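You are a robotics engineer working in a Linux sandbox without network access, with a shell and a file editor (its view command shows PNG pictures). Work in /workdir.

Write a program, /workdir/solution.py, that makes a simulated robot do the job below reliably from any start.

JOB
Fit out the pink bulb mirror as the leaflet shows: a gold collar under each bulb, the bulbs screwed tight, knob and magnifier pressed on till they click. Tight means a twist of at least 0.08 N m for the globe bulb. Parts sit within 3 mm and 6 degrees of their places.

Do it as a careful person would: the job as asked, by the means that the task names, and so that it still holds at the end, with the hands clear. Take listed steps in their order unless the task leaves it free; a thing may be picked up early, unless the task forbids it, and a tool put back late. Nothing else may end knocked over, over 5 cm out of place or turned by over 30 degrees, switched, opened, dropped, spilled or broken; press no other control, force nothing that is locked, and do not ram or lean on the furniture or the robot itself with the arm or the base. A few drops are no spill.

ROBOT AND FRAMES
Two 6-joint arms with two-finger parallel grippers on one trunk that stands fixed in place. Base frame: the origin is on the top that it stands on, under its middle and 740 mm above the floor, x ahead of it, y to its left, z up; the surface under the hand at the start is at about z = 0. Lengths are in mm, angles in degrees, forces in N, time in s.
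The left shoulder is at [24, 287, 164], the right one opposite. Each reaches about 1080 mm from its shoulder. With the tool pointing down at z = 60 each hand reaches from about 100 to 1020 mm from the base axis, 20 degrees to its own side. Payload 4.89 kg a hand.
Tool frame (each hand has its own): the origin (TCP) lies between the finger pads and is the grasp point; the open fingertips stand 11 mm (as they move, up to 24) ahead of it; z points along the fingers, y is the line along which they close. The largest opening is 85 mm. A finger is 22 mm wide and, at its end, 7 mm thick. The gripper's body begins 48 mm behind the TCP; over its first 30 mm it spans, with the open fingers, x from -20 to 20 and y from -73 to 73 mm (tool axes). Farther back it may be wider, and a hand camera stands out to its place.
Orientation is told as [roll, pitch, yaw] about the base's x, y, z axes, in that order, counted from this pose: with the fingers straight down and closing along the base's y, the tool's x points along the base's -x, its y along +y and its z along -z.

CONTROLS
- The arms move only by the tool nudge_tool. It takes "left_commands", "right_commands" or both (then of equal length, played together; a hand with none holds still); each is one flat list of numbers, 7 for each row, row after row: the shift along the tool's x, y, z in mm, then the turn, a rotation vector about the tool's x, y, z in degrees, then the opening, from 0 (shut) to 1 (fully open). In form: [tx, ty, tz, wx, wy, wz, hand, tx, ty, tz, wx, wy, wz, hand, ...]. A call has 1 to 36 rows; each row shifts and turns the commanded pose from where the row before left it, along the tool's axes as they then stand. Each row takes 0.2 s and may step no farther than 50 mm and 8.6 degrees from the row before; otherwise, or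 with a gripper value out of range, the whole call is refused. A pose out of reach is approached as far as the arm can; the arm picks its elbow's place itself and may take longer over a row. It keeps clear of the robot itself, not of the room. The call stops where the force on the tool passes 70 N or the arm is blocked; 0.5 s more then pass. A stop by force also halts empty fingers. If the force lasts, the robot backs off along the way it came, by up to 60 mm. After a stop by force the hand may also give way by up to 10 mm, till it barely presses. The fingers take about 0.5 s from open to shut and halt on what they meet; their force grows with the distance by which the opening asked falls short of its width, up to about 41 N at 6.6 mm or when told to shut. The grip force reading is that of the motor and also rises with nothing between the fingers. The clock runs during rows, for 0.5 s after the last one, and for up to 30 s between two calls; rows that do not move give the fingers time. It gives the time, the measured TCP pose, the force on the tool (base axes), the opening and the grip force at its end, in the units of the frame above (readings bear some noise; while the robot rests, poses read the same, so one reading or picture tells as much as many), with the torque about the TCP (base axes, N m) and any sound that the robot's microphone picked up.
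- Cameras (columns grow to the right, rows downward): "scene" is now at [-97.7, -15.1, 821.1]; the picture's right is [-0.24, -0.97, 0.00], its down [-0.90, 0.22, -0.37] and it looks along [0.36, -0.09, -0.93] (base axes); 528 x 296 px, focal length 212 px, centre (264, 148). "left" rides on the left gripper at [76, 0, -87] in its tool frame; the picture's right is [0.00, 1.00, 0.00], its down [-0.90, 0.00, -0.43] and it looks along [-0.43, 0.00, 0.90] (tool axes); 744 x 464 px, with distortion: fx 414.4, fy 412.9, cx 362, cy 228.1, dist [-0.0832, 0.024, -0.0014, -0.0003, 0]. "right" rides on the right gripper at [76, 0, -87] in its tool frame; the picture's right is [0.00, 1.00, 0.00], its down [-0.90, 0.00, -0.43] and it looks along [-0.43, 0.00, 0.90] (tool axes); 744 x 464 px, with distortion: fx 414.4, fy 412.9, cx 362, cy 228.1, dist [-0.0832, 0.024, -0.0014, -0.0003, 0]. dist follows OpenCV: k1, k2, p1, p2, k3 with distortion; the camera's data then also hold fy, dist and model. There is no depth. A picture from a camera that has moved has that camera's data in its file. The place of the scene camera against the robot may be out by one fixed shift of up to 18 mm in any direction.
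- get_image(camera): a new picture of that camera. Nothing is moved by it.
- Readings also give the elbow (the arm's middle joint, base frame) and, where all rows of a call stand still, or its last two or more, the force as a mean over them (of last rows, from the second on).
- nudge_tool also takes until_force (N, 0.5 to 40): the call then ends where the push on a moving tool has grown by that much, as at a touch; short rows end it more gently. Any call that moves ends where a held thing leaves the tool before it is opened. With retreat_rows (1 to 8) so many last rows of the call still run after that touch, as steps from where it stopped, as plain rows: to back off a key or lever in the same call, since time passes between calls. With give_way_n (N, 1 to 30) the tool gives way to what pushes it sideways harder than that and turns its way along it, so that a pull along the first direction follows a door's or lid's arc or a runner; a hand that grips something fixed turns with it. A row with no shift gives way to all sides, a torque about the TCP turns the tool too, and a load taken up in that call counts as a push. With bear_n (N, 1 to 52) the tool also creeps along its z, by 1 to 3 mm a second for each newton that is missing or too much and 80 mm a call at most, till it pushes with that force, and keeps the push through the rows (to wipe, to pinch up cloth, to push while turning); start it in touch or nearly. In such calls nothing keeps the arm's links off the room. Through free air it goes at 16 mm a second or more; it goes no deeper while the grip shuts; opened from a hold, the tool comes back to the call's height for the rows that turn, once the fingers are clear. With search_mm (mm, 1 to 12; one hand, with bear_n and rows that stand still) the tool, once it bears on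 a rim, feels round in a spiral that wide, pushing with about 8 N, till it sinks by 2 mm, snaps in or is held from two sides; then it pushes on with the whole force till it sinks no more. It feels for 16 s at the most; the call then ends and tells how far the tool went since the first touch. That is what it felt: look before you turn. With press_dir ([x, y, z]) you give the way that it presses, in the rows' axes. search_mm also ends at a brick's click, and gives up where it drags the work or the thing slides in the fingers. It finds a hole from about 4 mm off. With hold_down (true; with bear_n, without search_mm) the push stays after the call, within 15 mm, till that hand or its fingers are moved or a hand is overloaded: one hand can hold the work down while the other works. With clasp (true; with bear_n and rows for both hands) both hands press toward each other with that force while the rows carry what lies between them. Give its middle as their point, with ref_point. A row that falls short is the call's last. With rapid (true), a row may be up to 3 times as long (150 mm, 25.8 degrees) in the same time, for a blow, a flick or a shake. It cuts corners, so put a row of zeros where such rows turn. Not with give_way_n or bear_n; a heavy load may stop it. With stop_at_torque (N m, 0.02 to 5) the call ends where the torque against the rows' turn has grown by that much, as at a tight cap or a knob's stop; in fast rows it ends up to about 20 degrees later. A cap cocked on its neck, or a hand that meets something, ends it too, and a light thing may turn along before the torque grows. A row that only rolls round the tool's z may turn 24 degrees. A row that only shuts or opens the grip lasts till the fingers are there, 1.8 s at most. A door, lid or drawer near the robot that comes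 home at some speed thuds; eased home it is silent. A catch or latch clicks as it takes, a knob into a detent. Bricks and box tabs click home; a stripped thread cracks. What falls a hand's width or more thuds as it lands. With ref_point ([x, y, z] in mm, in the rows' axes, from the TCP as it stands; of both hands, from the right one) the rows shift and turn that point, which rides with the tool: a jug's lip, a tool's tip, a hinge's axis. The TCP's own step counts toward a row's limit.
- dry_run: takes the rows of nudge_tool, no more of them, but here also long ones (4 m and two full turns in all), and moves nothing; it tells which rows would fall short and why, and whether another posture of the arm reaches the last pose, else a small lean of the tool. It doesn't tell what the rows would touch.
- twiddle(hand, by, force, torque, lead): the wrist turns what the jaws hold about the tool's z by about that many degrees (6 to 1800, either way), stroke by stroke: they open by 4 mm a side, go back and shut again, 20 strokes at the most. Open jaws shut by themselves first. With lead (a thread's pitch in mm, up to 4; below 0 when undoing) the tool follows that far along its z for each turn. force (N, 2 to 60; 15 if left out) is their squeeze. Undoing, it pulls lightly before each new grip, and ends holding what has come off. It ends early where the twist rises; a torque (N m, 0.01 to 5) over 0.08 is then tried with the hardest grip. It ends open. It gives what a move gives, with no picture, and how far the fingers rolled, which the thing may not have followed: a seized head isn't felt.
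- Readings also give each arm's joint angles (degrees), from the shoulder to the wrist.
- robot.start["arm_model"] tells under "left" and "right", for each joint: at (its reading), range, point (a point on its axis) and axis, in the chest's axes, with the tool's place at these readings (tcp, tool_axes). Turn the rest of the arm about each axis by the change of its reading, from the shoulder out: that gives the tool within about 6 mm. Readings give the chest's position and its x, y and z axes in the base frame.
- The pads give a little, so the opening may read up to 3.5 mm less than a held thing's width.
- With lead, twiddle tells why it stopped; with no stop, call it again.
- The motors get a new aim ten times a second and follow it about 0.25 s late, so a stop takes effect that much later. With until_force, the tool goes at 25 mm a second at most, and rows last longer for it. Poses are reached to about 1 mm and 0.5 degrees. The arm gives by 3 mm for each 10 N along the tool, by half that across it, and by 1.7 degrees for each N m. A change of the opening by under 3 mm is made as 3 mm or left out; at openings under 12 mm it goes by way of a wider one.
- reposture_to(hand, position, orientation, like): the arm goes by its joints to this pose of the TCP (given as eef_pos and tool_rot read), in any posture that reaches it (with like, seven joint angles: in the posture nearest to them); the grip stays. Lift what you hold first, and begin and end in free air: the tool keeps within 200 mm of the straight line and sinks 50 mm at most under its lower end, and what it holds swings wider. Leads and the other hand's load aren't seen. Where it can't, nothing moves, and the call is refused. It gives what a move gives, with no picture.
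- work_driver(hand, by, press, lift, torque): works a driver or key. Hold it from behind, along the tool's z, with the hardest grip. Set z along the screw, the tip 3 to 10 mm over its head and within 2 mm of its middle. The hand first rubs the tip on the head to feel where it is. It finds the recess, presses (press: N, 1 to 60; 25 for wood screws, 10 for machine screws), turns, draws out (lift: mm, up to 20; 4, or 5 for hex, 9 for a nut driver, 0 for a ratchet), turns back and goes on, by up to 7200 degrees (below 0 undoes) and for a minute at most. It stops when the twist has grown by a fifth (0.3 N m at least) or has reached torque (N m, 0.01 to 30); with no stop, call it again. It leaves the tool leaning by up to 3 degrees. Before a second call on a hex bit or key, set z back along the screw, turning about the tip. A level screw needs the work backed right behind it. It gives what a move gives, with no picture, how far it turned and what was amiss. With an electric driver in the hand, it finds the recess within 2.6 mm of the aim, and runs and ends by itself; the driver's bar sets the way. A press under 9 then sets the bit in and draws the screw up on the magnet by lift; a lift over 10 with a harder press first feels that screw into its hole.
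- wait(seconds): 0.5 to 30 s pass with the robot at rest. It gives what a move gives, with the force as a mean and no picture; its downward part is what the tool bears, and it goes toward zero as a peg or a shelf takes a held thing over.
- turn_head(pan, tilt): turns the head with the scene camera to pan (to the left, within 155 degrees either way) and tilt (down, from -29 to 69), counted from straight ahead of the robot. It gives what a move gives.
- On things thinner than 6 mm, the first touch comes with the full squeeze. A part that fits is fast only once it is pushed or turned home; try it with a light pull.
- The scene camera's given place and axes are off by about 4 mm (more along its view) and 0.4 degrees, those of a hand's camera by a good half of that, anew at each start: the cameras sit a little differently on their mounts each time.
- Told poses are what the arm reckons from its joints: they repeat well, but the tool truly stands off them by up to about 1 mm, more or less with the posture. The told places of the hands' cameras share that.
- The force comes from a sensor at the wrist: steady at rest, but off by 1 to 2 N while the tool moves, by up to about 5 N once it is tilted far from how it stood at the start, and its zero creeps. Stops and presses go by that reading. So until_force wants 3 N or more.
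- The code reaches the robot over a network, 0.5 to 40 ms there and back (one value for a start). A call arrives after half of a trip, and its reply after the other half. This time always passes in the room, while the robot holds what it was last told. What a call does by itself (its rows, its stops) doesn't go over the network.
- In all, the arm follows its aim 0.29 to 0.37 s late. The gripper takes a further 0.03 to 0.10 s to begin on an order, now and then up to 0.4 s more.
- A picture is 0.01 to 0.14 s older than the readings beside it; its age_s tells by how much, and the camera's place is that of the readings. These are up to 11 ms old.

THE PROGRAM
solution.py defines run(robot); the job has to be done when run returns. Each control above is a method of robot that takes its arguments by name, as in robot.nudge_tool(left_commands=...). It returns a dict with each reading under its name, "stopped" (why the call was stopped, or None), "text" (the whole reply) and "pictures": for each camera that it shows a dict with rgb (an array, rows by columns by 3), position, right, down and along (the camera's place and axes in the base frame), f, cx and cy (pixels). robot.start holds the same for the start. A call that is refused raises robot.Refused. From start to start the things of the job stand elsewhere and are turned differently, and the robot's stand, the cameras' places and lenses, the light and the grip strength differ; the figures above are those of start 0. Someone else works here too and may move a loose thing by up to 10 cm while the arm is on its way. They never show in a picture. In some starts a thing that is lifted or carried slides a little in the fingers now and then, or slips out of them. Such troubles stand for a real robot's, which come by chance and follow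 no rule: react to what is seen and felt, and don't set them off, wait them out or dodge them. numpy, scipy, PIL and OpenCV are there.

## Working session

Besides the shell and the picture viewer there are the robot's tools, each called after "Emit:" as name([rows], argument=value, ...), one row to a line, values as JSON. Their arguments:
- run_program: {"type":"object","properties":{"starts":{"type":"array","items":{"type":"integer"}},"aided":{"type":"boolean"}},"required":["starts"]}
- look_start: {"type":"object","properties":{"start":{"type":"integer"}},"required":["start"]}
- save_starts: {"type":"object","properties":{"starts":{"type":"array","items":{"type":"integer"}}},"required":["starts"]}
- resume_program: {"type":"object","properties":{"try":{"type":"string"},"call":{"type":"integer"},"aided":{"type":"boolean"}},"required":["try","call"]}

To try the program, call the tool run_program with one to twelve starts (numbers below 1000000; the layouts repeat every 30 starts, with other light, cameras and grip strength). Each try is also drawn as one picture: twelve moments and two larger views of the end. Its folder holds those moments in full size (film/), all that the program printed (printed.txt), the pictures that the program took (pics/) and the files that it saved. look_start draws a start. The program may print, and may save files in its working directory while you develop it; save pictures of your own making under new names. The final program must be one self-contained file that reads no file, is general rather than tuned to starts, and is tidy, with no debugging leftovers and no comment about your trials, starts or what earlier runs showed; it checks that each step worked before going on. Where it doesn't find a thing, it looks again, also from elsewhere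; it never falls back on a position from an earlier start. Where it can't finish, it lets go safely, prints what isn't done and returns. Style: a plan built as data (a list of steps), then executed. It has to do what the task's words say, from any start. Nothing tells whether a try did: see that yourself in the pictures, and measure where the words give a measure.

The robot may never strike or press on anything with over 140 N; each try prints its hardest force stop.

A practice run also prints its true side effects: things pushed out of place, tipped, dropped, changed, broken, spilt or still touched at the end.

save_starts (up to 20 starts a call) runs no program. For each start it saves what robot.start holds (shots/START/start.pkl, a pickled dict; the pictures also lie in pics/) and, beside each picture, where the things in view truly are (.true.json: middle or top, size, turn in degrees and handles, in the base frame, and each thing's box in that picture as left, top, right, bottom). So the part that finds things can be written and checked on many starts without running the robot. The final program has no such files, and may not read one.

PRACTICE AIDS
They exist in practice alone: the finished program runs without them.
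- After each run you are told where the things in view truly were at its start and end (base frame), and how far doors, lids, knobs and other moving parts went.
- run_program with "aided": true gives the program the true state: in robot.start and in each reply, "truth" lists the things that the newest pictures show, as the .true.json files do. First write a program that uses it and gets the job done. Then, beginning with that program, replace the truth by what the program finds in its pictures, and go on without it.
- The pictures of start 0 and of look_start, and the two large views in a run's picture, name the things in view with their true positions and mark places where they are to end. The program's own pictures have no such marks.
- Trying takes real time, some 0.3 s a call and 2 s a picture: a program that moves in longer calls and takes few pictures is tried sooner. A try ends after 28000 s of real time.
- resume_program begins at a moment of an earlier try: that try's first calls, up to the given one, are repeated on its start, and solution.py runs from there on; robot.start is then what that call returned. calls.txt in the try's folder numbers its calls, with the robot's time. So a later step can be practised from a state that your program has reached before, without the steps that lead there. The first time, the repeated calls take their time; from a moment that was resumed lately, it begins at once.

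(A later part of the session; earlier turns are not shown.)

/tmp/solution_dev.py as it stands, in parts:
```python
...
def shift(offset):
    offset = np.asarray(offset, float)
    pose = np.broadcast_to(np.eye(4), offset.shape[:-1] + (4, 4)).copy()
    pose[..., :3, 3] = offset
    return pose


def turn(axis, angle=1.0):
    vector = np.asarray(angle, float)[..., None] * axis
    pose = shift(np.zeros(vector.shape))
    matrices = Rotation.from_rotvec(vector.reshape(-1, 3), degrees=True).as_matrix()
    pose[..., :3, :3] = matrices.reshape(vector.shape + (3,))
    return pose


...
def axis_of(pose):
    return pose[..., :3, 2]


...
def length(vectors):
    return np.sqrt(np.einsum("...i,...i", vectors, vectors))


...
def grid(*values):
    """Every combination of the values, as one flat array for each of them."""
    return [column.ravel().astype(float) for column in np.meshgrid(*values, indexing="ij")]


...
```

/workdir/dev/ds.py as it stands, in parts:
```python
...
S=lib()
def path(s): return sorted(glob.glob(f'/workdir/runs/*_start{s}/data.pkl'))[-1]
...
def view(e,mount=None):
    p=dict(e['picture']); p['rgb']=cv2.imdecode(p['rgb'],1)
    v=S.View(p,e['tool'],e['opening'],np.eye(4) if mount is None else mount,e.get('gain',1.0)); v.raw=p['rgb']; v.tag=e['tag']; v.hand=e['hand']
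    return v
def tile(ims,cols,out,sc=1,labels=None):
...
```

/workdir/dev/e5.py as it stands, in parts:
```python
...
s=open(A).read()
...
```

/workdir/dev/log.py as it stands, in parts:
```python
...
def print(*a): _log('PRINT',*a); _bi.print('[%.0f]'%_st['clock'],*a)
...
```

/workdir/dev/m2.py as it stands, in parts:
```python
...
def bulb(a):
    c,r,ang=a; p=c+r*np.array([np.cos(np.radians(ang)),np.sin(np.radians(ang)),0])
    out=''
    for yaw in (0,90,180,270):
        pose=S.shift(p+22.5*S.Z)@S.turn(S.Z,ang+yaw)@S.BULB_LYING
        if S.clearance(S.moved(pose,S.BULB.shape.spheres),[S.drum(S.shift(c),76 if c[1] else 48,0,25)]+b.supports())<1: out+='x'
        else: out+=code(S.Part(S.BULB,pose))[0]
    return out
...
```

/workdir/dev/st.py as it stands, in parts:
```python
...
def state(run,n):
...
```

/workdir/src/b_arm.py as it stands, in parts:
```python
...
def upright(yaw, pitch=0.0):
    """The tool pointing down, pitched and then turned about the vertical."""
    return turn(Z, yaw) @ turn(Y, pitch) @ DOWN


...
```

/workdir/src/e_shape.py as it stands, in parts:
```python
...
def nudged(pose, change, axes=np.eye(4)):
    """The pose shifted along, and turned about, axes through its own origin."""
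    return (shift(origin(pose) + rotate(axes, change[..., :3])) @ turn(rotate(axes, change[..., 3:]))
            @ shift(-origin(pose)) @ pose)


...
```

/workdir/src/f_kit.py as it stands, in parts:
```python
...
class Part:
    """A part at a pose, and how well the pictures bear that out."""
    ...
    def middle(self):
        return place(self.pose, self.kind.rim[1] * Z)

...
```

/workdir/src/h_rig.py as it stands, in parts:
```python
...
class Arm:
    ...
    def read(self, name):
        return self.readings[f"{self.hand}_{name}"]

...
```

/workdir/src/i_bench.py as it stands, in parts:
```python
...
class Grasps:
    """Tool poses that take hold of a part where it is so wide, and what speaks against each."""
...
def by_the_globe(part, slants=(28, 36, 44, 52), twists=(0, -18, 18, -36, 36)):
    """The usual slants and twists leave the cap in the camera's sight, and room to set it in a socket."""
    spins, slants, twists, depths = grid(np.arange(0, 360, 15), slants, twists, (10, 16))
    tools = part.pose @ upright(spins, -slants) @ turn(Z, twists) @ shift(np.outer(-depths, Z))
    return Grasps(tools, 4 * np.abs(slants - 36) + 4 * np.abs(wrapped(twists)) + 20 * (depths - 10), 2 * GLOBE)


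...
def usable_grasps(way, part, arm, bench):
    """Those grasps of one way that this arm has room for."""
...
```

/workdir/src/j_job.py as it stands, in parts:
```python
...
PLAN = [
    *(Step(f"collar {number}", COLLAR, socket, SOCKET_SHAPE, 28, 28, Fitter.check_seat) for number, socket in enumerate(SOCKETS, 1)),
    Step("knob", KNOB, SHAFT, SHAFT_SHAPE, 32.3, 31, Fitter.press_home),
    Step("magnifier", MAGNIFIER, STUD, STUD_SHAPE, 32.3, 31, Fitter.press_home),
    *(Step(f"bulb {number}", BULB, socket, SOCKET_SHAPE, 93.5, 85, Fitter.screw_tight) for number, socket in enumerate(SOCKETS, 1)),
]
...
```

```bash
cd /workdir && cp -r src keep/src_037 && grep -c steeply runs/037_start*/log.txt; cat dev/lg.sh; grep -n "PRINT" runs/037_start107/log.txt; awk '/\[ *4[0-9][0-9] /' runs/037_start107/log.txt | cut -c1-260 | sed -n 1,70p
```

```text
runs/037_start100/log.txt:0
runs/037_start101/log.txt:0
runs/037_start103/log.txt:0
runs/037_start106/log.txt:0
runs/037_start107/log.txt:0
runs/037_start109/log.txt:0
runs/037_start110/log.txt:0
runs/037_start112/log.txt:0
runs/037_start116/log.txt:0
runs/037_start128/log.txt:0
runs/037_start240/log.txt:0
runs/037_start286/log.txt:0
#!/bin/bash
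# lg.sh run pattern before after
cut -c1-${W:-200} runs/$1/log.txt | grep -v -E "^.{18,22}choose|refit FRAME.* s 0.[6-9]|refit part.* s 0.[6-9]|use (left|right)" | grep -m${M:-1} -B${3:-10} -A${4:-3} -E "$2"
293:[ 438 1048.3 p82] PRINT bulb 5: no bulb is found that there is room to take
339:[ 503 1240.7 p91] PRINT The mirror is fitted out.
[ 405  910.0 p77]    nudge_tool right {'until_force': 10} [570.0, -319.8, 65.5] F [0.8, 0.3, 0.9] op 53.2  
[ 406  914.0 p77]    nudge_tool right {'until_force': 5} [569.7, -320.4, 34.1] F [0.9, -0.1, 0.7] op 53.2  
[ 408  917.1 p77]  -> take  op 44.5 axis [-6.4 -4.6 -6.2] cpu 0.4
[ 408  917.1 p77] set_on bulb 4
[ 411  923.8 p78]      refit part [-1.2  1.3 -2.1] s 0.84
[ 411  923.8 p78]    held [ 3.1 -0.7 16.3] moved [ 2.6 -0.1  0.7] 0.3 deg s 0.84 err [-1.7  1.4  0.3] tilt 0/0
[ 411  923.8 p78]      refit FRAME [-1.6  0.1  0. ] s 0.96
[ 412  925.4 p78]    nudge_tool right {'until_force': 10} [305.7, -179.8, 135.6] F [0.8, -0.3, -0.6] op 44.5  
[ 413  926.7 p78]    nudge_tool right {'until_force': 10} [305.6, -179.7, 124.4] F [0.7, -0.7, -0.2] op 44.5  
[ 414  929.6 p78]    nudge_tool right {'until_force': 5} [305.6, -180.1, 105.2] F [0.0, -0.6, 1.1] op 44.5 stopped in row 12 (right hand): the force on the t 
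[ 420  937.0 p79] confirm bulb 4 v79 99.5
[ 420  937.0 p79]      refit FRAME [-0.1 -1.2  0. ] s 0.91
[ 420  937.0 p79]      refit part [0.4 0.3 0.1] s 0.98
[ 420  937.0 p79]  -> confirm [ 298.5 -190.2   93.6] aside 0.5 h 93.6 err [-1.8  0.5  0.1] tilt 0/0 cpu 0.3
[ 422  939.7 p79]    nudge_tool right {'until_force': 10} [297.5, -190.3, 136.3] F [0.0, 0.5, 0.1] op 61.2  
[ 423  940.8 p79]    nudge_tool right {'until_force': 10} [298.7, -190.6, 137.3] F [0.3, 0.4, 0.2] op 61.2  
[ 424  941.8 p79]    nudge_tool right {'until_force': 10} [298.7, -190.5, 136.2] F [0.1, -0.2, -0.3] op 61.2  
[ 425  946.2 p79]    nudge_tool right {'until_force': 5} [298.3, -190.4, 102.0] F [0.7, 0.9, 0.3] op 61.2  
[ 426 1010.0 p79]    twiddle right {'by': 1500, 'force': 15, 'torque': 0.2, 'lead': 2.8} [298.7, -190.8, 96.5] F [0.7, 0.6, 0.0] op 64.2  {'fingers rolled': 920.0, 'strokes': 6}
[ 427 1035.7 p79]    twiddle right {'by': 1500, 'force': 15, 'torque': 0.2, 'lead': 2.8} [298.6, -191.0, 96.2] F [0.4, 0.4, 0.2] op 64.2 the twist at the wrist rose to the torque asked fo {'fingers rolled': 135.0, 'strokes': 3}
[ 432 1040.4 p80] confirm bulb 4 v80 87.5
[ 432 1040.4 p80]      refit FRAME [-0.9  0.4  0. ] s 0.80
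[ 432 1040.4 p80]      refit part [ 0.   0.3 -8.4] s 0.92
[ 432 1040.4 p80]  -> confirm [ 297.1 -189.7   85.2] aside 0.3 h 85.2 err [-1.9  1.   0.7] tilt 0/0 cpu 0.4
[ 432 1040.4 p80]  -> choose (bulb@[ 462. -268.   22.]/0.82 right (by_the_globe_anyhow 5 3))  cpu 0.5
[ 432 1040.4 p80] use right
[ 432 1040.4 p80] inspect bulb@[ 462. -268.   22.]/0.82
[ 438 1048.3 p82]  -> inspect bulb@[ 460. -268.   22.]/0.83 err [-2.6  1.  -0.5] tilt 72/72 cpu 0.9
[ 438 1048.3 p82]  -> choose (bulb@[ 460. -268.   22.]/0.83 None None)  cpu 0.7
[ 438 1048.3 p82] PRINT bulb 5: no bulb is found that there is room to take
[ 438 1048.3 p82] back_off
[ 441 1053.1 p82]  -> choose (bulb@[ 460. -268.   22.]/0.83 None None)  cpu 0.8
[ 441 1053.1 p82] use right
[ 441 1053.1 p82] inspect bulb@[ 460. -268.   22.]/0.83
[ 447 1060.2 p84]  -> inspect bulb@[ 460. -268.   22.]/0.82 err [-2.6  1.1 -0.2] tilt 72/72 cpu 1.1
[ 447 1060.2 p84]  -> choose (bulb@[ 460. -268.   22.]/0.82 right (by_the_globe_anyhow 5 3))  cpu 0.5
[ 447 1060.2 p84] take bulb@[ 460. -268.   22.]/0.82 (by_the_globe_anyhow 5 3)
[ 452 1069.7 p85]    nudge_tool right {'until_force': 10} [451.7, -268.2, 66.2] F [0.4, 0.0, 1.4] op 55.1  
[ 453 1073.8 p85]    nudge_tool right {'until_force': 5} [451.9, -268.1, 35.1] F [0.4, 0.1, 1.3] op 55.1  
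[ 455 1076.9 p85]  -> take  op 46.0 axis [-1.2  6.9 -7.1] cpu 0.5
[ 455 1076.9 p85] set_on bulb 5
[ 455 1076.9 p85] lay_down
[ 458 1085.2 p85]    nudge_tool right {'until_force': 5} [125.6, -248.3, 37.5] F [-0.2, 0.3, 5.0] op 46.0  
[ 461 1089.9 p85]  -> choose (bulb@[ 125. -255.   22.]/1.00 right (by_the_globe 7 4))  cpu 0.2
[ 461 1089.9 p85] use right
[ 461 1089.9 p85] inspect bulb@[ 125. -255.   22.]/1.00
[ 467 1101.7 p87]  -> inspect bulb@[ 120. -254.   22.]/0.90 err [-1.2  0.8  0.1] tilt 72/72 cpu 1.0
[ 467 1101.7 p87]  -> choose (bulb@[ 120. -254.   22.]/0.90 right (by_the_globe 7 4))  cpu 0.1
[ 467 1101.7 p87] take bulb@[ 120. -254.   22.]/0.90 (by_the_globe 7 4)
[ 472 1107.8 p88]    nudge_tool right {'until_force': 10} [119.4, -249.2, 60.3] F [0.4, 0.0, 0.9] op 59.3  
[ 473 1111.8 p88]    nudge_tool right {'until_force': 5} [119.7, -248.2, 30.5] F [0.1, -0.1, 0.7] op 59.3  
[ 475 1114.9 p88]  -> take  op 44.5 axis [-5.9 -0.  -8.1] cpu 0.5
[ 475 1114.9 p88] set_on bulb 5
[ 478 1119.6 p89]      refit part [-1.9  0.3 -1.4] s 0.75
[ 478 1119.6 p89]    held [ 2.2  1.9 10.8] moved [2.  1.3 0.3] 0.5 deg s 0.75 err [-1.9  0.8 -0.5] tilt 0/1
[ 478 1119.6 p89]      refit FRAME [-1.6 -0.4  0. ] s 0.77
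[ 479 1121.2 p89]    nudge_tool right {'until_force': 10} [287.2, 41.6, 134.7] F [0.7, -0.1, 0.3] op 44.5  
[ 480 1122.6 p89]    nudge_tool right {'until_force': 10} [288.0, 41.4, 123.2] F [0.8, 0.5, 1.0] op 44.5  
[ 481 1123.6 p89]    nudge_tool right {'until_force': 10} [287.2, 42.1, 122.0] F [1.0, 0.2, 0.9] op 44.5  
[ 482 1124.7 p89]    nudge_tool right {'until_force': 10} [288.0, 41.8, 123.0] F [0.5, -0.2, 0.8] op 44.5  
[ 483 1127.5 p89]    nudge_tool right {'until_force': 5} [287.8, 41.9, 103.2] F [1.1, 0.8, 1.9] op 44.5 stopped in row 12 (right hand): the force on the t 
[ 489 1134.2 p90] confirm bulb 5 v90 99.5
[ 489 1134.2 p90]      refit FRAME [0.6 0.7 0. ] s 0.83
[ 489 1134.2 p90]      refit part [ 0.2 -0.2 -0.1] s 0.86
[ 489 1134.2 p90]  -> confirm [290.7  45.9  93.4] aside 0.3 h 93.4 err [-2.5  1.1 -0.1] tilt 0/0 cpu 0.3
[ 491 1137.0 p90]    nudge_tool right {'until_force': 10} [290.8, 45.5, 136.1] F [0.7, 0.3, 0.6] op 61.2  
[ 492 1138.0 p90]    nudge_tool right {'until_force': 10} [290.0, 46.8, 136.2] F [1.1, 0.2, 0.7] op 61.2  
[ 493 1139.0 p90]    nudge_tool right {'until_force': 10} [290.8, 45.8, 136.8] F [0.7, 0.3, 0.3] op 61.2  
[ 494 1143.5 p90]    nudge_tool right {'until_force': 5} [290.6, 45.7, 100.4] F [0.6, 0.1, 0.5] op 61.2  
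[ 495 1208.5 p90]    twiddle right {'by': 1500, 'force': 15, 'torque': 0.2, 'lead': 2.8} [291.7, 44.8, 95.0] F [0.3, 0.4, 0.3] op 64.2  {'fingers rolled': 1030.0, 'strokes': 7}
```

```bash
cd /workdir && grep -E "choose|take|lay_down|PRINT|survey|get_bearings" runs/037_start107/log.txt | cut -c1-330 | sed -n '1,3p;28,80p'; cat dev/st.py dev/ds.py
```

```text
[   5   15.1 p0] get_bearings
[  44   77.3 p13]  -> get_bearings  (collar@[222. 134.   8.]/0.88 bulb@[ 106. -149.   22.]/0.87 collar@[455. 172.   8.]/0.87 collar@[340. 152.   8.]/0.87 collar@[307. 288.   8.]/0.86 bulb@[ 580. -315.   23.]/0.85 bulb@[ 266. -424.   22.]/0.83 bulb@[ 462. -268.   22.]/0.82 collar@[189. 239.   8.]/0.81 bulb@[ 463. -423.   22.]/0.7
[  44   77.3 p13]  -> choose (collar@[222. 134.   8.]/0.88 left (by_the_rim 7 4))  cpu 0.2
[ 220  351.7 p46]  -> choose (magnifier@[437. 264.  12.]/0.94 left (by_the_rim 7 4))  cpu 0.2
[ 220  351.7 p46] take magnifier@[437. 264.  12.]/0.94 (by_the_rim 7 4)
[ 229  365.8 p47]  -> take  op 51.7 axis [ -0.1   0.  -10. ] cpu 0.6
[ 252  402.6 p50]  -> choose (bulb@[ 106. -149.   22.]/0.87 left (by_the_globe 7 4))  cpu 0.1
[ 258  410.2 p52]  -> choose (bulb@[ 106. -149.   22.]/0.85 left (by_the_globe 7 4))  cpu 0.2
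[ 258  410.2 p52] take bulb@[ 106. -149.   22.]/0.85 (by_the_globe 7 4)
[ 266  426.2 p53]  -> take  op 44.5 axis [-5.9  0.  -8.1] cpu 0.6
[ 289  533.5 p56]  -> choose (bulb@[ 463. -423.   22.]/0.79 right (by_the_globe 7 4))  cpu 0.3
[ 317  585.4 p64]  -> choose (bulb@[ 461. -423.   22.]/0.86 right (by_the_globe 7 4))  cpu 0.1
[ 317  585.4 p64] take bulb@[ 461. -423.   22.]/0.86 (by_the_globe 7 4)
[ 325  600.1 p65]  -> take  op 44.5 axis [-6.9 -0.1 -7.2] cpu 0.4
[ 348  707.9 p68]  -> choose (bulb@[ 266. -424.   22.]/0.83 left (by_the_globe 7 4))  cpu 0.3
[ 358  735.5 p70]  -> choose (bulb@[ 265. -425.   22.]/0.82 left (by_the_globe 7 4))  cpu 0.3
[ 358  735.5 p70] take bulb@[ 265. -425.   22.]/0.82 (by_the_globe 7 4)
[ 366  748.9 p71]  -> take  op 44.8 axis [-7.9 -0.  -6.2] cpu 0.3
[ 389  870.1 p74]  -> choose (bulb@[ 580. -315.   23.]/0.85 right (by_the_globe 4 2.5))  cpu 0.4
[ 399  896.7 p76]  -> choose (bulb@[ 577. -315.   22.]/0.84 right (by_the_globe 4 2.5))  cpu 0.3
[ 399  896.7 p76] take bulb@[ 577. -315.   22.]/0.84 (by_the_globe 4 2.5)
[ 408  917.1 p77]  -> take  op 44.5 axis [-6.4 -4.6 -6.2] cpu 0.4
[ 432 1040.4 p80]  -> choose (bulb@[ 462. -268.   22.]/0.82 right (by_the_globe_anyhow 5 3))  cpu 0.5
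[ 438 1048.3 p82]  -> choose (bulb@[ 460. -268.   22.]/0.83 None None)  cpu 0.7
[ 438 1048.3 p82] PRINT bulb 5: no bulb is found that there is room to take
[ 441 1053.1 p82]  -> choose (bulb@[ 460. -268.   22.]/0.83 None None)  cpu 0.8
[ 447 1060.2 p84]  -> choose (bulb@[ 460. -268.   22.]/0.82 right (by_the_globe_anyhow 5 3))  cpu 0.5
[ 447 1060.2 p84] take bulb@[ 460. -268.   22.]/0.82 (by_the_globe_anyhow 5 3)
[ 455 1076.9 p85]  -> take  op 46.0 axis [-1.2  6.9 -7.1] cpu 0.5
[ 455 1076.9 p85] lay_down
[ 461 1089.9 p85]  -> choose (bulb@[ 125. -255.   22.]/1.00 right (by_the_globe 7 4))  cpu 0.2
[ 467 1101.7 p87]  -> choose (bulb@[ 120. -254.   22.]/0.90 right (by_the_globe 7 4))  cpu 0.1
[ 467 1101.7 p87] take bulb@[ 120. -254.   22.]/0.90 (by_the_globe 7 4)
[ 475 1114.9 p88]  -> take  op 44.5 axis [-5.9 -0.  -8.1] cpu 0.5
[ 503 1240.7 p91] PRINT The mirror is fitted out.
"""rebuild a Fitter from a vNNN.pkl"""
from ds import *
class Dummy:
    start={}
    class Refused(Exception): pass
    def dry_run(s,**k): return {}
def setpose(arm,tool,opening):
    h=arm.hand
    ypr=S.Rotation.from_matrix((tool@S.inverse(S.DOWN))[:3,:3]).as_euler('ZYX',degrees=True)
    j=S.joints_for(h,tool[None])[0]
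    arm.readings={h+'_tool_rot':ypr[::-1],h+'_eef_pos':tool[:3,3].copy(),h+'_opening':opening,h+'_joint angles':np.insert(j,2,0)}
def state(run,n):
    e=pickle.load(open(f'/workdir/runs/{run}/v{n:03d}.pkl','rb'))
    f=S.Fitter(Dummy()); f.arm=f.arms[e['hand']]; b=f.bench; d=e['bench']
    K={k.name:k for k in [*S.KINDS,*S.OVERTURNED.values()]}
    b.frame=b.first_frame=d['frame']; b.rack=d['rack']; b.leaflet=d['leaflet']; b.clutter=d['clutter']
    b.loose=[S.Part(K[a],p,s) for a,p,s in d['loose']]
    b.mounted={s:d['mounted'][s.name] for s in S.PLAN if s.name in d['mounted']}
    setpose(f.arm,e['tool'],e['opening']); f.arm.mount=e['mount']
    if e['held']: f.arm.held=S.Part(K[e['held'][0]],e['held'][1])
    return f,e
import pickle,glob,cv2,numpy as np,sys
sys.path.insert(0,'/workdir')
np.set_printoptions(precision=2,suppress=True,linewidth=200)
def lib():
    import types
    m=types.ModuleType('sol'); sys.modules['sol']=m
    for f in sorted(glob.glob('/workdir/src/*.py')): exec(compile(open(f).read(),f,'exec'),m.__dict__)
    return m
S=lib()
def path(s): return sorted(glob.glob(f'/workdir/runs/*_start{s}/data.pkl'))[-1]
STARTS=[0,3,5,10,11,12,13,18,21,22,23,27,28,29]
def load(s):
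    d=pickle.load(open(path(s),'rb'))
    return d
def view(e,mount=None):
    p=dict(e['picture']); p['rgb']=cv2.imdecode(p['rgb'],1)
    v=S.View(p,e['tool'],e['opening'],np.eye(4) if mount is None else mount,e.get('gain',1.0)); v.raw=p['rgb']; v.tag=e['tag']; v.hand=e['hand']
    return v
def tile(ims,cols,out,sc=1,labels=None):
    ims=[np.ascontiguousarray(np.clip(i,0,255).astype(np.uint8)) for i in ims]
    ims=[cv2.cvtColor(i,cv2.COLOR_GRAY2RGB) if i.ndim==2 else i for i in ims]
    if sc!=1: ims=[cv2.resize(i,None,fx=sc,fy=sc,interpolation=cv2.INTER_CUBIC if sc>1 else cv2.INTER_AREA) for i in ims]
    if labels:
        for i,l in zip(ims,labels): cv2.putText(i,str(l),(3,13),0,0.45,(0,255,255),1)
    H=max(i.shape[0] for i in ims);W=max(i.shape[1] for i in ims)
    ims=[cv2.copyMakeBorder(i,0,H-i.shape[0],0,W-i.shape[1],0) for i in ims]
    while len(ims)%cols: ims.append(ims[0]*0)
    cv2.imwrite(out,np.vstack([np.hstack(ims[i:i+cols]) for i in range(0,len(ims),cols)])[:,:,::-1])
```

```bash
cd /workdir/dev && cat > q1.py <<'E'
from st import *
ims=[]
for n in (81,82,83,85):
    f,e=state('037_start107',n); v=view(e,e['mount']); ims.append(v.raw)
tile(ims,2,'/workdir/view/a.png',1)
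f,e=state('037_start107',83)
print(f.bench.rack, [ (p.kind.name,p.pose) for p in f.bench.loose])
print([t for t in e['truth'] if 'bulb' in t['name'] and 'collar' not in t['name']])
E
python3 q1.py
```

```text
[[   1.     -0.      0.    355.35]
 [   0.      1.      0.   -318.83]
 [   0.      0.      1.      0.  ]
 [   0.      0.      0.      1.  ]] [('bulb', array([[   0.33,    0.12,   -0.94,  459.98],
       [   0.12,    0.98,    0.17, -268.13],
       [   0.94,   -0.17,    0.31,   21.59],
       [   0.  ,    0.  ,    0.  ,    1.  ]]))]
[{'name': 'globe bulb', 'centre': [443.0, -69.0, 68.0], 'size': [45.0, 45.0, 78.0], 'yaw': 175.0, 'tilt': 0, 'foot_top_z': [29.0, 107.0]}, {'name': 'globe bulb', 'centre': [299.0, -191.0, 68.0], 'size': [45.0, 45.0, 78.0], 'yaw': 108.0, 'tilt': 0, 'foot_top_z': [29.0, 107.0]}, {'name': 'globe bulb', 'centre': [398.0, 48.0, 68.0], 'size': [45.0, 45.0, 78.0], 'yaw': 4.0, 'tilt': 0, 'foot_top_z': [29.0, 108.0]}, {'name': 'globe bulb', 'centre': [478.0, -272.0, 17.0], 'size': [45.0, 45.0, 78.0], 'yaw': 22.0, 'tilt': 72, 'foot_top_z': [-20.0, 54.0]}, {'name': 'globe bulb', 'centre': [404.0, -188.0, 68.0], 'size': [45.0, 45.0, 78.0], 'yaw': -103.0, 'tilt': 0, 'foot_top_z': [29.0, 107.0]}, {'name': 'bulb rack', 'centre': [355.0, -320.0, 15.0], 'size': [56.0, 284.0, 30.0], 'yaw': -90.0, 'tilt': 0, 'foot_top_z': [0.0, 30.0]}]
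```

View /workdir/view/a.png

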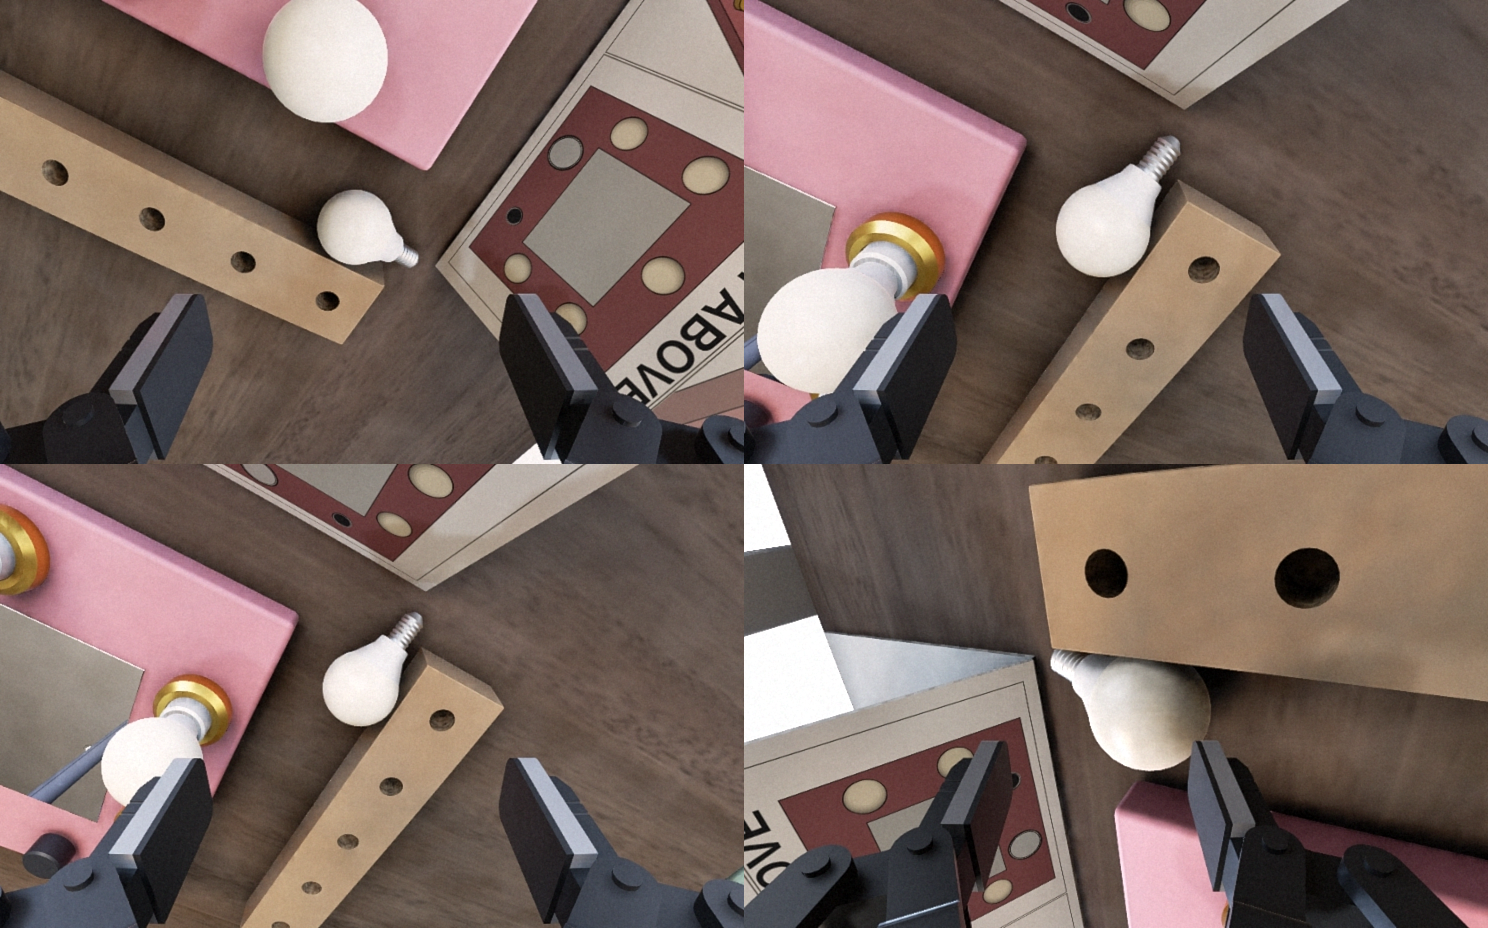

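```bash
cd /workdir/dev && cat > q2.py <<'E'
from st import *
import time
f,e=state('037_start107',83)
b=f.bench; part=b.loose[0]
def dense(part): return S.by_the_globe(part,(10,32,57,82,107,120),np.arange(10,360,20))
def dense2(part):
    spins, slants, twists, depths = S.grid(np.arange(0, 360, 10), np.arange(10,131,10), np.arange(0,360,10), (10, 16))
    tools = part.pose @ S.upright(spins, -slants) @ S.turn(S.Z, twists) @ S.shift(np.outer(-depths, S.Z))
    return S.Grasps(tools, 0*spins, 45)
rng=np.random.default_rng(0)
for k in range(6):
    p=S.Part(S.BULB,S.nudged(part.pose,np.r_[rng.normal(0,1,2),0,0,0,rng.normal(0,3)]*(k>0))); b.loose=[p]
    out=[]
    for way in S.BULB_WAYS+[(dense,4,2),(dense2,5,3),(dense2,4,2),(dense2,3,1)]:
        t=time.process_time()
        out.append(([len(S.usable_grasps(way,p,f.arms[h],b).tools) if h=='right' else 0 for h in ('right',)],round(time.process_time()-t,1)))
    print(out)
E
OMP_NUM_THREADS=1 python3 q2.py
```

```text
[([0], 0.0), ([0], 0.0), ([0], 0.1), ([0], 0.0), ([0], 0.1), ([0], 0.0), ([0], 0.1), ([3], 1.3), ([4], 1.0), ([1], 0.9)]
[([0], 0.0), ([0], 0.0), ([0], 0.1), ([0], 0.0), ([0], 0.1), ([0], 0.0), ([0], 0.1), ([3], 0.8), ([3], 0.9), ([1], 0.7)]
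[([0], 0.0), ([0], 0.0), ([0], 0.1), ([0], 0.0), ([0], 0.1), ([0], 0.0), ([0], 0.1), ([4], 0.9), ([4], 0.9), ([3], 0.7)]
[([0], 0.0), ([0], 0.1), ([0], 0.1), ([0], 0.0), ([0], 0.1), ([0], 0.0), ([0], 0.1), ([3], 1.1), ([3], 1.0), ([1], 0.8)]
[([0], 0.0), ([0], 0.0), ([0], 0.1), ([0], 0.0), ([0], 0.1), ([0], 0.0), ([0], 0.1), ([4], 1.0), ([4], 0.9), ([3], 0.9)]
[([0], 0.0), ([0], 0.0), ([1], 0.1), ([0], 0.0), ([0], 0.1), ([0], 0.0), ([0], 0.1), ([3], 1.2), ([4], 1.1), ([1], 0.9)]
```

```bash
cd /workdir/dev && cat > q3.py <<'E'
from st import *
import time,re,os,sys
def dense(part):
    spins, slants, twists, depths = S.grid(np.arange(0, 360, 10), np.arange(20,131,10), np.arange(0,360,10), (10, 16))
    tools = part.pose @ S.upright(spins, -slants) @ S.turn(S.Z, twists) @ S.shift(np.outer(-depths, S.Z))
    return S.Grasps(tools, 0*spins, 45)
runs={}
for d in sorted(glob.glob('/workdir/runs/0[1-9]*_start*')):
    n=os.path.basename(d)
    if int(n[:3])<20 or not os.path.exists(d+'/log.txt'): continue
    t=open(d+'/log.txt').read()
    if 'fitted out' in t and 'get_bearings' in t: runs[int(n.split('start')[1])%30]=(n,t)
rng=np.random.default_rng(0)
for L in sorted(runs)[int(sys.argv[1])::2]:
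    n,t=runs[L]
    for m in re.finditer(r'p(\d+)\] take bulb@\[([^\]]*)\]\S* \((\S+) (\S+) (\S+)\)',t):
        if m.group(3)=='by_the_globe' and m.group(4)=='7': continue
        f,e=state(n,int(m.group(1))+1); b=f.bench
        pos=np.array([float(x) for x in m.group(2).split()])
        part=min(b.loose,key=lambda p:S.length(p.middle-pos))
        out=[]
        for full in (0,1):
            b.mounted={s:s.home for s in S.PLAN[:7 if not full else 12]}
            b.loose=[part]
            out.append([sum(len(S.usable_grasps(way,part,f.arms[h],b).tools) for h in f.arms) for way in S.BULB_WAYS+[(dense,5,3)]])
        print(L,n,pos,m.group(3,4),out,flush=True)
E
(OMP_NUM_THREADS=1 python3 q3.py 0 > /tmp/q0.txt 2>&1 &  OMP_NUM_THREADS=1 python3 q3.py 1 > /tmp/q1.txt 2>&1; wait); cat /tmp/q0.txt /tmp/q1.txt | sort -n
```

```text
0 037_start240 [ 213. -415.   22.] ('by_the_globe_anyhow', '5') [[0, 0, 55, 10, 39, 6, 683], [0, 0, 54, 10, 39, 6, 669]]
0 037_start240 [ 284. -323.   22.] ('by_the_globe_anyhow', '5') [[0, 0, 23, 0, 11, 0, 42], [0, 0, 23, 0, 11, 0, 42]]
0 037_start240 [ 311. -219.   23.] ('by_the_globe_anyhow', '5') [[0, 0, 15, 0, 6, 0, 53], [0, 0, 4, 0, 0, 0, 17]]
1 034_start271 [ 266. -217.   22.] ('by_the_globe_anyhow', '5') [[0, 0, 15, 0, 9, 0, 45], [0, 0, 13, 0, 5, 0, 29]]
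3 034_start243 [114.  57.  23.] ('by_the_globe_anyhow', '5') [[0, 0, 96, 4, 76, 3, 746], [0, 0, 96, 4, 76, 3, 746]]
4 034_start304 [ 187. -380.   22.] ('by_the_globe_anyhow', '5') [[0, 0, 9, 0, 9, 0, 72], [0, 0, 9, 0, 9, 0, 72]]
5 025_start65 [ 185. -403.   23.] ('by_the_globe_anyhow', '5') [[0, 0, 0, 0, 0, 0, 0], [0, 0, 0, 0, 0, 0, 0]]
5 025_start65 [ 185. -403.   23.] ('by_the_globe_anyhow', '5') [[0, 0, 0, 0, 0, 0, 0], [0, 0, 0, 0, 0, 0, 0]]
5 025_start65 [ 246. -394.   22.] ('by_the_globe_anyhow', '5') [[0, 0, 139, 0, 90, 0, 800], [0, 0, 135, 0, 89, 0, 778]]
6 025_start66 [ 228. -167.   22.] ('by_the_globe_anyhow', '5') [[0, 0, 29, 0, 13, 0, 117], [0, 0, 29, 0, 13, 0, 115]]
7 034_start247 [ 422. -170.   23.] ('by_the_globe_anyhow', '5') [[0, 0, 16, 0, 0, 0, 24], [0, 0, 16, 0, 0, 0, 24]]
12 021_start42 [ 474. -278.   23.] ('by_the_globe', '4') [[0, 2, 2, 0, 0, 16, 18], [0, 2, 2, 0, 0, 16, 18]]
14 021_start44 [ 222. -438.   22.] ('by_the_globe_anyhow', '5') [[0, 0, 56, 9, 32, 4, 503], [0, 0, 56, 9, 32, 4, 489]]
14 021_start44 [ 333. -267.   22.] ('by_the_globe_anyhow', '5') [[0, 0, 22, 0, 11, 0, 28], [0, 0, 14, 0, 11, 0, 22]]
15 027_start75 [ 444. -164.   22.] ('by_the_cap', '5') [[0, 0, 3, 4, 8, 0, 58], [0, 0, 0, 4, 8, 0, 50]]
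16 037_start286 [ 252. -431.   23.] ('by_the_globe_anyhow', '5') [[0, 0, 113, 28, 65, 16, 954], [0, 0, 113, 28, 65, 16, 945]]
17 037_start107 [ 460. -268.   22.] ('by_the_globe_anyhow', '5') [[0, 0, 12, 0, 4, 0, 12], [0, 0, 2, 0, 2, 0, 2]]
17 037_start107 [ 577. -315.   22.] ('by_the_globe', '4') [[0, 3, 51, 0, 40, 0, 143], [0, 3, 51, 0, 40, 0, 143]]
18 034_start228 [ 151. -292.   23.] ('by_the_globe_anyhow', '5') [[0, 0, 101, 16, 55, 11, 822], [0, 0, 101, 16, 55, 11, 822]]
19 037_start109 [ 552. -208.   22.] ('by_the_globe_anyhow', '5') [[0, 0, 4, 0, 0, 0, 18], [0, 0, 4, 0, 0, 0, 18]]
19 037_start109 [ 89. -86.  22.] ('by_the_globe', '4') [[0, 2, 92, 16, 72, 4, 804], [0, 2, 92, 16, 72, 4, 804]]
21 027_start81 [ 375. -119.   23.] ('by_the_globe_anyhow', '5') [[0, 0, 20, 4, 12, 0, 88], [0, 0, 14, 0, 12, 0, 50]]
21 027_start81 [ 567. -213.   22.] ('by_the_globe_anyhow', '5') [[0, 0, 181, 30, 108, 12, 1336], [0, 0, 180, 30, 108, 12, 1330]]
23 022_start53 [ 311. -258.   22.] ('by_the_globe', '4') [[0, 2, 36, 0, 16, 0, 129], [0, 1, 16, 0, 13, 0, 54]]
23 022_start53 [ 385. -378.   22.] ('by_the_globe', '4') [[0, 1, 22, 10, 8, 4, 60], [0, 1, 22, 10, 8, 4, 60]]
28 027_start88 [ 198. -445.   22.] ('by_the_globe_anyhow', '5') [[0, 0, 15, 6, 10, 5, 128], [0, 0, 15, 6, 10, 5, 122]]
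28 027_start88 [ 631. -361.   23.] ('by_the_globe_anyhow', '5') [[0, 0, 10, 0, 5, 0, 71], [0, 0, 10, 0, 5, 0, 71]]
```

```bash
cd /workdir && for r in runs/*_start5 runs/*_start35 runs/*_start65 runs/*_start95; do [ -f $r/log.txt ] && { echo == $r; grep -E "take bulb|PRINT|END" $r/log.txt | cut -c1-200; }; done; grep -h "truly, at the start" runs/025_start65/*.txt | head -2 | cut -c1-900; ls runs/025_start65 | head -20
```

```text
== runs/015_start5
[ 251  363.5 p51] PRINT bulb 1: the left hand finds no clear way
[ 252  364.9 p51] PRINT bulb 1: the left hand finds no clear way
[ 253  366.4 p51] PRINT bulb 1: the left hand finds no clear way
[ 254  367.9 p51] PRINT bulb 1: the left hand finds no clear way
[ 255  369.3 p51] PRINT bulb 1: the left hand finds no clear way
[ 256  370.9 p51] PRINT bulb 1: the left hand finds no clear way
[ 257  372.4 p51] PRINT bulb 1: the left hand finds no clear way
[ 258  373.9 p51] PRINT bulb 1: the left hand finds no clear way
[ 259  375.5 p51] PRINT bulb 1: given up
[ 259  375.5 p51] PRINT Not done: bulb 1, bulb 2, bulb 3, bulb 4, bulb 5
[ 259  375.5 p51] END real 266 cpu 63
== runs/017_start5
[ 252  410.0 p52] take bulb@[ 325. -466.   23.]/0.83 (by_the_globe 7 4)
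[ 294  563.8 p60] take bulb@[ 472. -128.   23.]/0.85 (by_the_globe 7 4)
[ 352  736.0 p72] take bulb@[ 273. -401.   22.]/0.89 (by_the_globe 7 4)
[ 391  891.0 p78] take bulb@[ 433. -403.   22.]/0.88 (by_the_globe 7 4)
[ 428 1030.1 p85] PRINT bulb 4: the frame isn't where it was last seen
[ 446 1070.2 p89] take bulb@[ 199. -399.   22.]/0.86 (by_the_globe_anyhow 5 3)
[ 476 1212.7 p93] PRINT The mirror is fitted out.
[ 476 1212.7 p93] END real 747 cpu 102
== runs/020_start35
[ 133  229.0 p31] PRINT collar 4: the collar isn't seen where it was
[ 273  429.6 p57] take bulb@[ 324. -465.   22.]/0.85 (by_the_globe 7 4)
[ 318  591.4 p65] take bulb@[ 473. -128.   23.]/0.87 (by_the_globe 7 4)
[ 377  769.9 p77] take bulb@[ 432. -401.   22.]/0.85 (by_the_globe 7 4)
[ 415  927.7 p83] take bulb@[ 272. -400.   22.]/0.86 (by_the_globe 7 4)
[ 451 1065.9 p89] take bulb@[ 198. -398.   22.]/0.85 (by_the_globe_anyhow 5 3)
[ 484 1215.6 p93] PRINT The mirror is fitted out.
[ 484 1215.6 p93] END real 820 cpu 84
== runs/025_start65
[ 228  353.7 p47] PRINT magnifier: simulated slip
[ 255  394.4 p55] PRINT magnifier: the magnifier isn't on its site
[ 328  498.8 p72] take bulb@[ 473. -128.   22.]/0.89 (by_the_globe 7 4)
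[ 387  674.5 p84] take bulb@[ 432. -401.   22.]/0.87 (by_the_globe 7 4)
[ 426  823.1 p90] take bulb@[ 324. -464.   22.]/0.86 (by_the_globe 7 4)
[ 439  848.9 p91] PRINT bulb 3: simulated slip
[ 470  896.1 p100] take bulb@[ 362. -453.   22.]/0.88 (by_the_globe 7 4)
[ 523 1084.4 p108] take bulb@[ 246. -394.   22.]/0.87 (by_the_globe_anyhow 5 3)
[ 544 1124.7 p111] take bulb@[ 308. -387.   22.]/0.87 (by_the_globe 7 4)
[ 573 1243.1 p115] PRINT bulb 5: the right hand gets no look at the bulb
[ 605 1304.4 p124] take bulb@[ 185. -403.   23.]/0.83 (by_the_globe_anyhow 5 3)
[ 626 1307.2 p124] PRINT bulb 5: the left hand finds no clear way
[ 635 1321.4 p126] take bulb@[ 185. -403.   23.]/0.82 (by_the_globe_anyhow 5 3)
[ 653 1342.2 p127] PRINT bulb 5: simulated slip
[ 678 1382.2 p135] PRINT bulb 5: the bulb isn't on its site
[ 712 1440.9 p144] take bulb@[ 493. -265.   22.]/0.92 (by_the_globe 7 4)
[ 746 1570.7 p148] PRINT The mirror is fitted out.
[ 746 1570.7 p148] END real 863 cpu 130
calls.txt
film
film.png
log.txt
pics
printed.txt
solution.py
u001.pkl
u002.pkl
u003.pkl
u004.pkl
v001.pkl
v002.pkl
v003.pkl
v004.pkl
v005.pkl
v006.pkl
v007.pkl
v008.pkl
v009.pkl
```

```bash
cd /workdir/dev && cat > q4.py <<'E'
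from st import *
import re
t=open('/workdir/runs/025_start65/log.txt').read()
ims=[]
for m in re.finditer(r'p(\d+)\] take bulb@\[ 185',t):
    for k in (0,1):
        f,e=state('025_start65',int(m.group(1))+k); ims.append(view(e).raw)
    print([(p.kind.name,p.middle.round(),S.axis_of(p.pose)) for p in f.bench.loose]); print(f.bench.rack); print([t for t in e['truth'] if t['name'] in('globe bulb','bulb rack')])
tile(ims,2,'/workdir/view/a.png',0.8)
E
python3 q4.py
```

```text
[('bulb', array([ 185., -403.,   23.]), array([ 0.19, -0.93,  0.31])), ('magnifier', array([438., 457.,  12.]), array([0., 0., 1.]))]
[[   1.     -0.      0.    355.59]
 [   0.      1.      0.   -318.96]
 [   0.      0.      1.      0.  ]
 [   0.      0.      0.      1.  ]]
[{'name': 'globe bulb', 'centre': [181.0, -387.0, 17.0], 'size': [45.0, 45.0, 78.0], 'yaw': 114.0, 'tilt': 72, 'foot_top_z': [-18.0, 52.0]}, {'name': 'globe bulb', 'centre': [262.0, 32.0, 68.0], 'size': [45.0, 45.0, 78.0], 'yaw': -129.0, 'tilt': 0, 'foot_top_z': [29.0, 107.0]}, {'name': 'globe bulb', 'centre': [160.0, 6.0, 68.0], 'size': [45.0, 45.0, 78.0], 'yaw': -138.0, 'tilt': 0, 'foot_top_z': [29.0, 107.0]}, {'name': 'globe bulb', 'centre': [149.0, -119.0, 68.0], 'size': [45.0, 45.0, 78.0], 'yaw': -117.0, 'tilt': 0, 'foot_top_z': [29.0, 107.0]}, {'name': 'globe bulb', 'centre': [219.0, -223.0, 68.0], 'size': [45.0, 45.0, 78.0], 'yaw': 31.0, 'tilt': 0, 'foot_top_z': [29.0, 107.0]}, {'name': 'bulb rack', 'centre': [355.0, -320.0, 15.0], 'size': [56.0, 284.0, 30.0], 'yaw': -90.0, 'tilt': 0, 'foot_top_z': [0.0, 30.0]}]
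[('bulb', array([ 185., -403.,   23.]), array([ 0.19, -0.93,  0.32])), ('magnifier', array([438., 457.,  12.]), array([0., 0., 1.]))]
[[   1.     -0.      0.    355.59]
 [   0.      1.      0.   -318.96]
 [   0.      0.      1.      0.  ]
 [   0.      0.      0.      1.  ]]
[{'name': 'globe bulb', 'centre': [181.0, -387.0, 17.0], 'size': [45.0, 45.0, 78.0], 'yaw': 114.0, 'tilt': 72, 'foot_top_z': [-18.0, 52.0]}, {'name': 'globe bulb', 'centre': [262.0, 32.0, 68.0], 'size': [45.0, 45.0, 78.0], 'yaw': -129.0, 'tilt': 0, 'foot_top_z': [29.0, 107.0]}, {'name': 'globe bulb', 'centre': [160.0, 6.0, 68.0], 'size': [45.0, 45.0, 78.0], 'yaw': -138.0, 'tilt': 0, 'foot_top_z': [29.0, 107.0]}, {'name': 'globe bulb', 'centre': [149.0, -119.0, 68.0], 'size': [45.0, 45.0, 78.0], 'yaw': -117.0, 'tilt': 0, 'foot_top_z': [29.0, 107.0]}, {'name': 'globe bulb', 'centre': [219.0, -223.0, 68.0], 'size': [45.0, 45.0, 78.0], 'yaw': 31.0, 'tilt': 0, 'foot_top_z': [29.0, 107.0]}, {'name': 'bulb rack', 'centre': [355.0, -320.0, 15.0], 'size': [56.0, 284.0, 30.0], 'yaw': -90.0, 'tilt': 0, 'foot_top_z': [0.0, 30.0]}]
```

View /workdir/view/a.png

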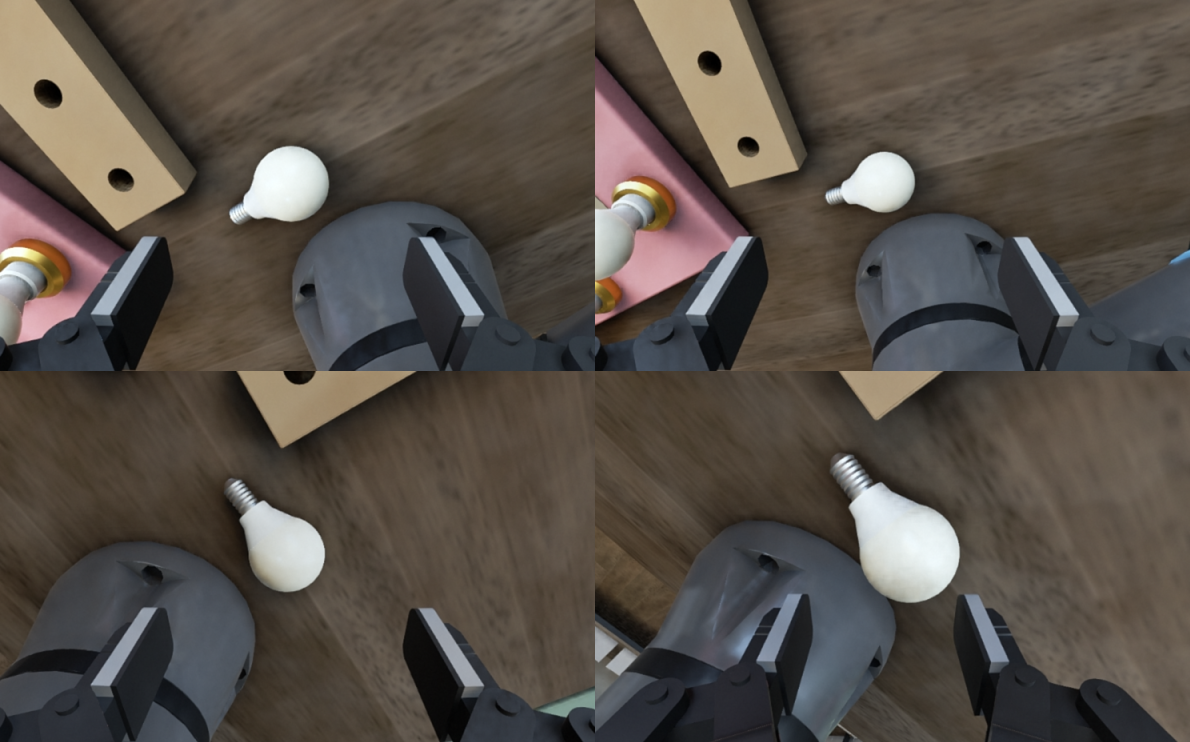

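```bash
cd /workdir/dev && cat > q5.py <<'E'
from st import *
import re
def dense(part):
    spins, slants, twists, depths = S.grid(np.arange(0, 360, 10), np.arange(20,131,10), np.arange(0,360,10), (10, 16))
    tools = part.pose @ S.upright(spins, -slants) @ S.turn(S.Z, twists) @ S.shift(np.outer(-depths, S.Z))
    return S.Grasps(tools, 0*spins, 45)
for run,n in(('020_start35',90),('025_start65',127)):
    f,e=state(run,n); b=f.bench
    part=min(b.loose,key=lambda p:S.length(p.middle-(190,-400,22))); b.loose=[part]
    for berth in (26,20,14):
        S.BERTH=berth
        print(run,part.middle,berth,[sum(len(S.usable_grasps(way,part,f.arms[h],b).tools) for h in f.arms) for way in S.BULB_WAYS+[(dense,5,3),(dense,3,1)]])
E
OMP_NUM_THREADS=1 python3 q5.py; cd ..; for r in runs/0{17,18,19,20,21,22,27,34,37}_*; do grep -E "isn't seen where it was|GONE" $r/log.txt | grep -v frame | head -1 | awk '{print $2,$3,$4,$5,$6,$7}' ; done | sort -n | awk '{printf "%s | ", $0}' | cut -c1-3500; grep -h "dry" runs/025_start65/log.txt | tail -5
```

```text
020_start35 [ 198.33 -397.62   22.06] 26 [0, 0, 18, 0, 12, 0, 122, 137]
020_start35 [ 198.33 -397.62   22.06] 20 [0, 0, 31, 0, 12, 0, 234, 214]
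020_start35 [ 198.33 -397.62   22.06] 14 [0, 0, 38, 1, 24, 0, 298, 235]
025_start65 [ 185.25 -403.38   22.78] 26 [0, 0, 0, 0, 0, 0, 0, 0]
025_start65 [ 185.25 -403.38   22.78] 20 [0, 0, 0, 0, 0, 0, 3, 0]
025_start65 [ 185.25 -403.38   22.78] 14 [0, 0, 7, 2, 9, 2, 42, 101]
53 106.2 p16] PRINT collar 1: | 53 98.6 p16] PRINT collar 1: | 54 103.8 p16] PRINT collar 1: | 54 97.4 p16] PRINT collar 1: | 79 136.9 p21] PRINT collar 2: | 79 139.0 p21] PRINT collar 2: | 81 156.8 p21] PRINT collar 2: | 83 146.9 p21] PRINT collar 2: | 106 179.3 p26] PRINT collar 3: | 106 188.7 p26] PRINT collar 3: | 118 202.1 p28] -> inspect GONE | 133 229.0 p31] PRINT collar 4: | 144 231.4 p33] -> inspect GONE | 163 275.4 p36] PRINT collar 5: | 170 289.2 p38] -> inspect GONE | 170 308.4 p38] -> inspect GONE | 171 291.8 p38] -> inspect GONE | 180 298.1 p39] PRINT collar 5: | 180 316.9 p42] PRINT collar 5: | 186 302.6 p42] PRINT collar 5: | 197 338.5 p43] -> inspect GONE | 213 350.5 p48] -> inspect GONE | 217 349.6 p46] -> inspect GONE | 222 342.2 p46] -> inspect GONE | 246 410.3 p52] -> inspect GONE | 249 417.8 p52] -> inspect GONE | 249 435.0 p52] -> inspect GONE | 259 431.5 p56] PRINT magnifier: the | 271 445.6 p55] -> inspect GONE | 316 595.4 p64] -> inspect GONE | 317 612.4 p64] -> inspect GONE | 341 651.1 p67] -> inspect GONE | 360 749.9 p70] -> inspect GONE | 384 876.7 p73] -> inspect GONE | 424 1022.6 p82] -> inspect GONE | 449 985.5 p89] -> inspect GONE | 488 918.6 p125] -> inspect GONE | 535 1126.3 p104] -> inspect GONE | 621 1436.5 p121] -> inspect GONE | 
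[ 638 1324.4 p126]    dry row 13, 14 (row 13: the arm would meet the robot's body; short by 5.0 mm and 0.0 degrees; no clear posture reaches the last pose from here)
[ 639 1324.4 p126]    dry row 5, 6, 7, 8, 9, 10, 11, 12, 13 (row 5: the arm would meet the other arm; short by 9.0 mm and 6.0 degrees; no clear posture reaches the last pose from here)
[ 640 1324.4 p126]    dry row 10, 11 (row 10: the arm would meet the robot's body; short by 3.0 mm and 0.0 degrees; no clear posture reaches the last pose from here)
[ 641 1324.4 p126]    dry row 17, 18 (row 17: the arm would meet the robot's body; short by 6.0 mm and 0.0 degrees; no clear posture reaches the last pose from here)
[ 642 1324.4 p126]    dry row 10 (row 10: the arm would meet the robot's body; short by 5.0 mm and 0.0 degrees; no clear posture reaches the last pose from here)
```

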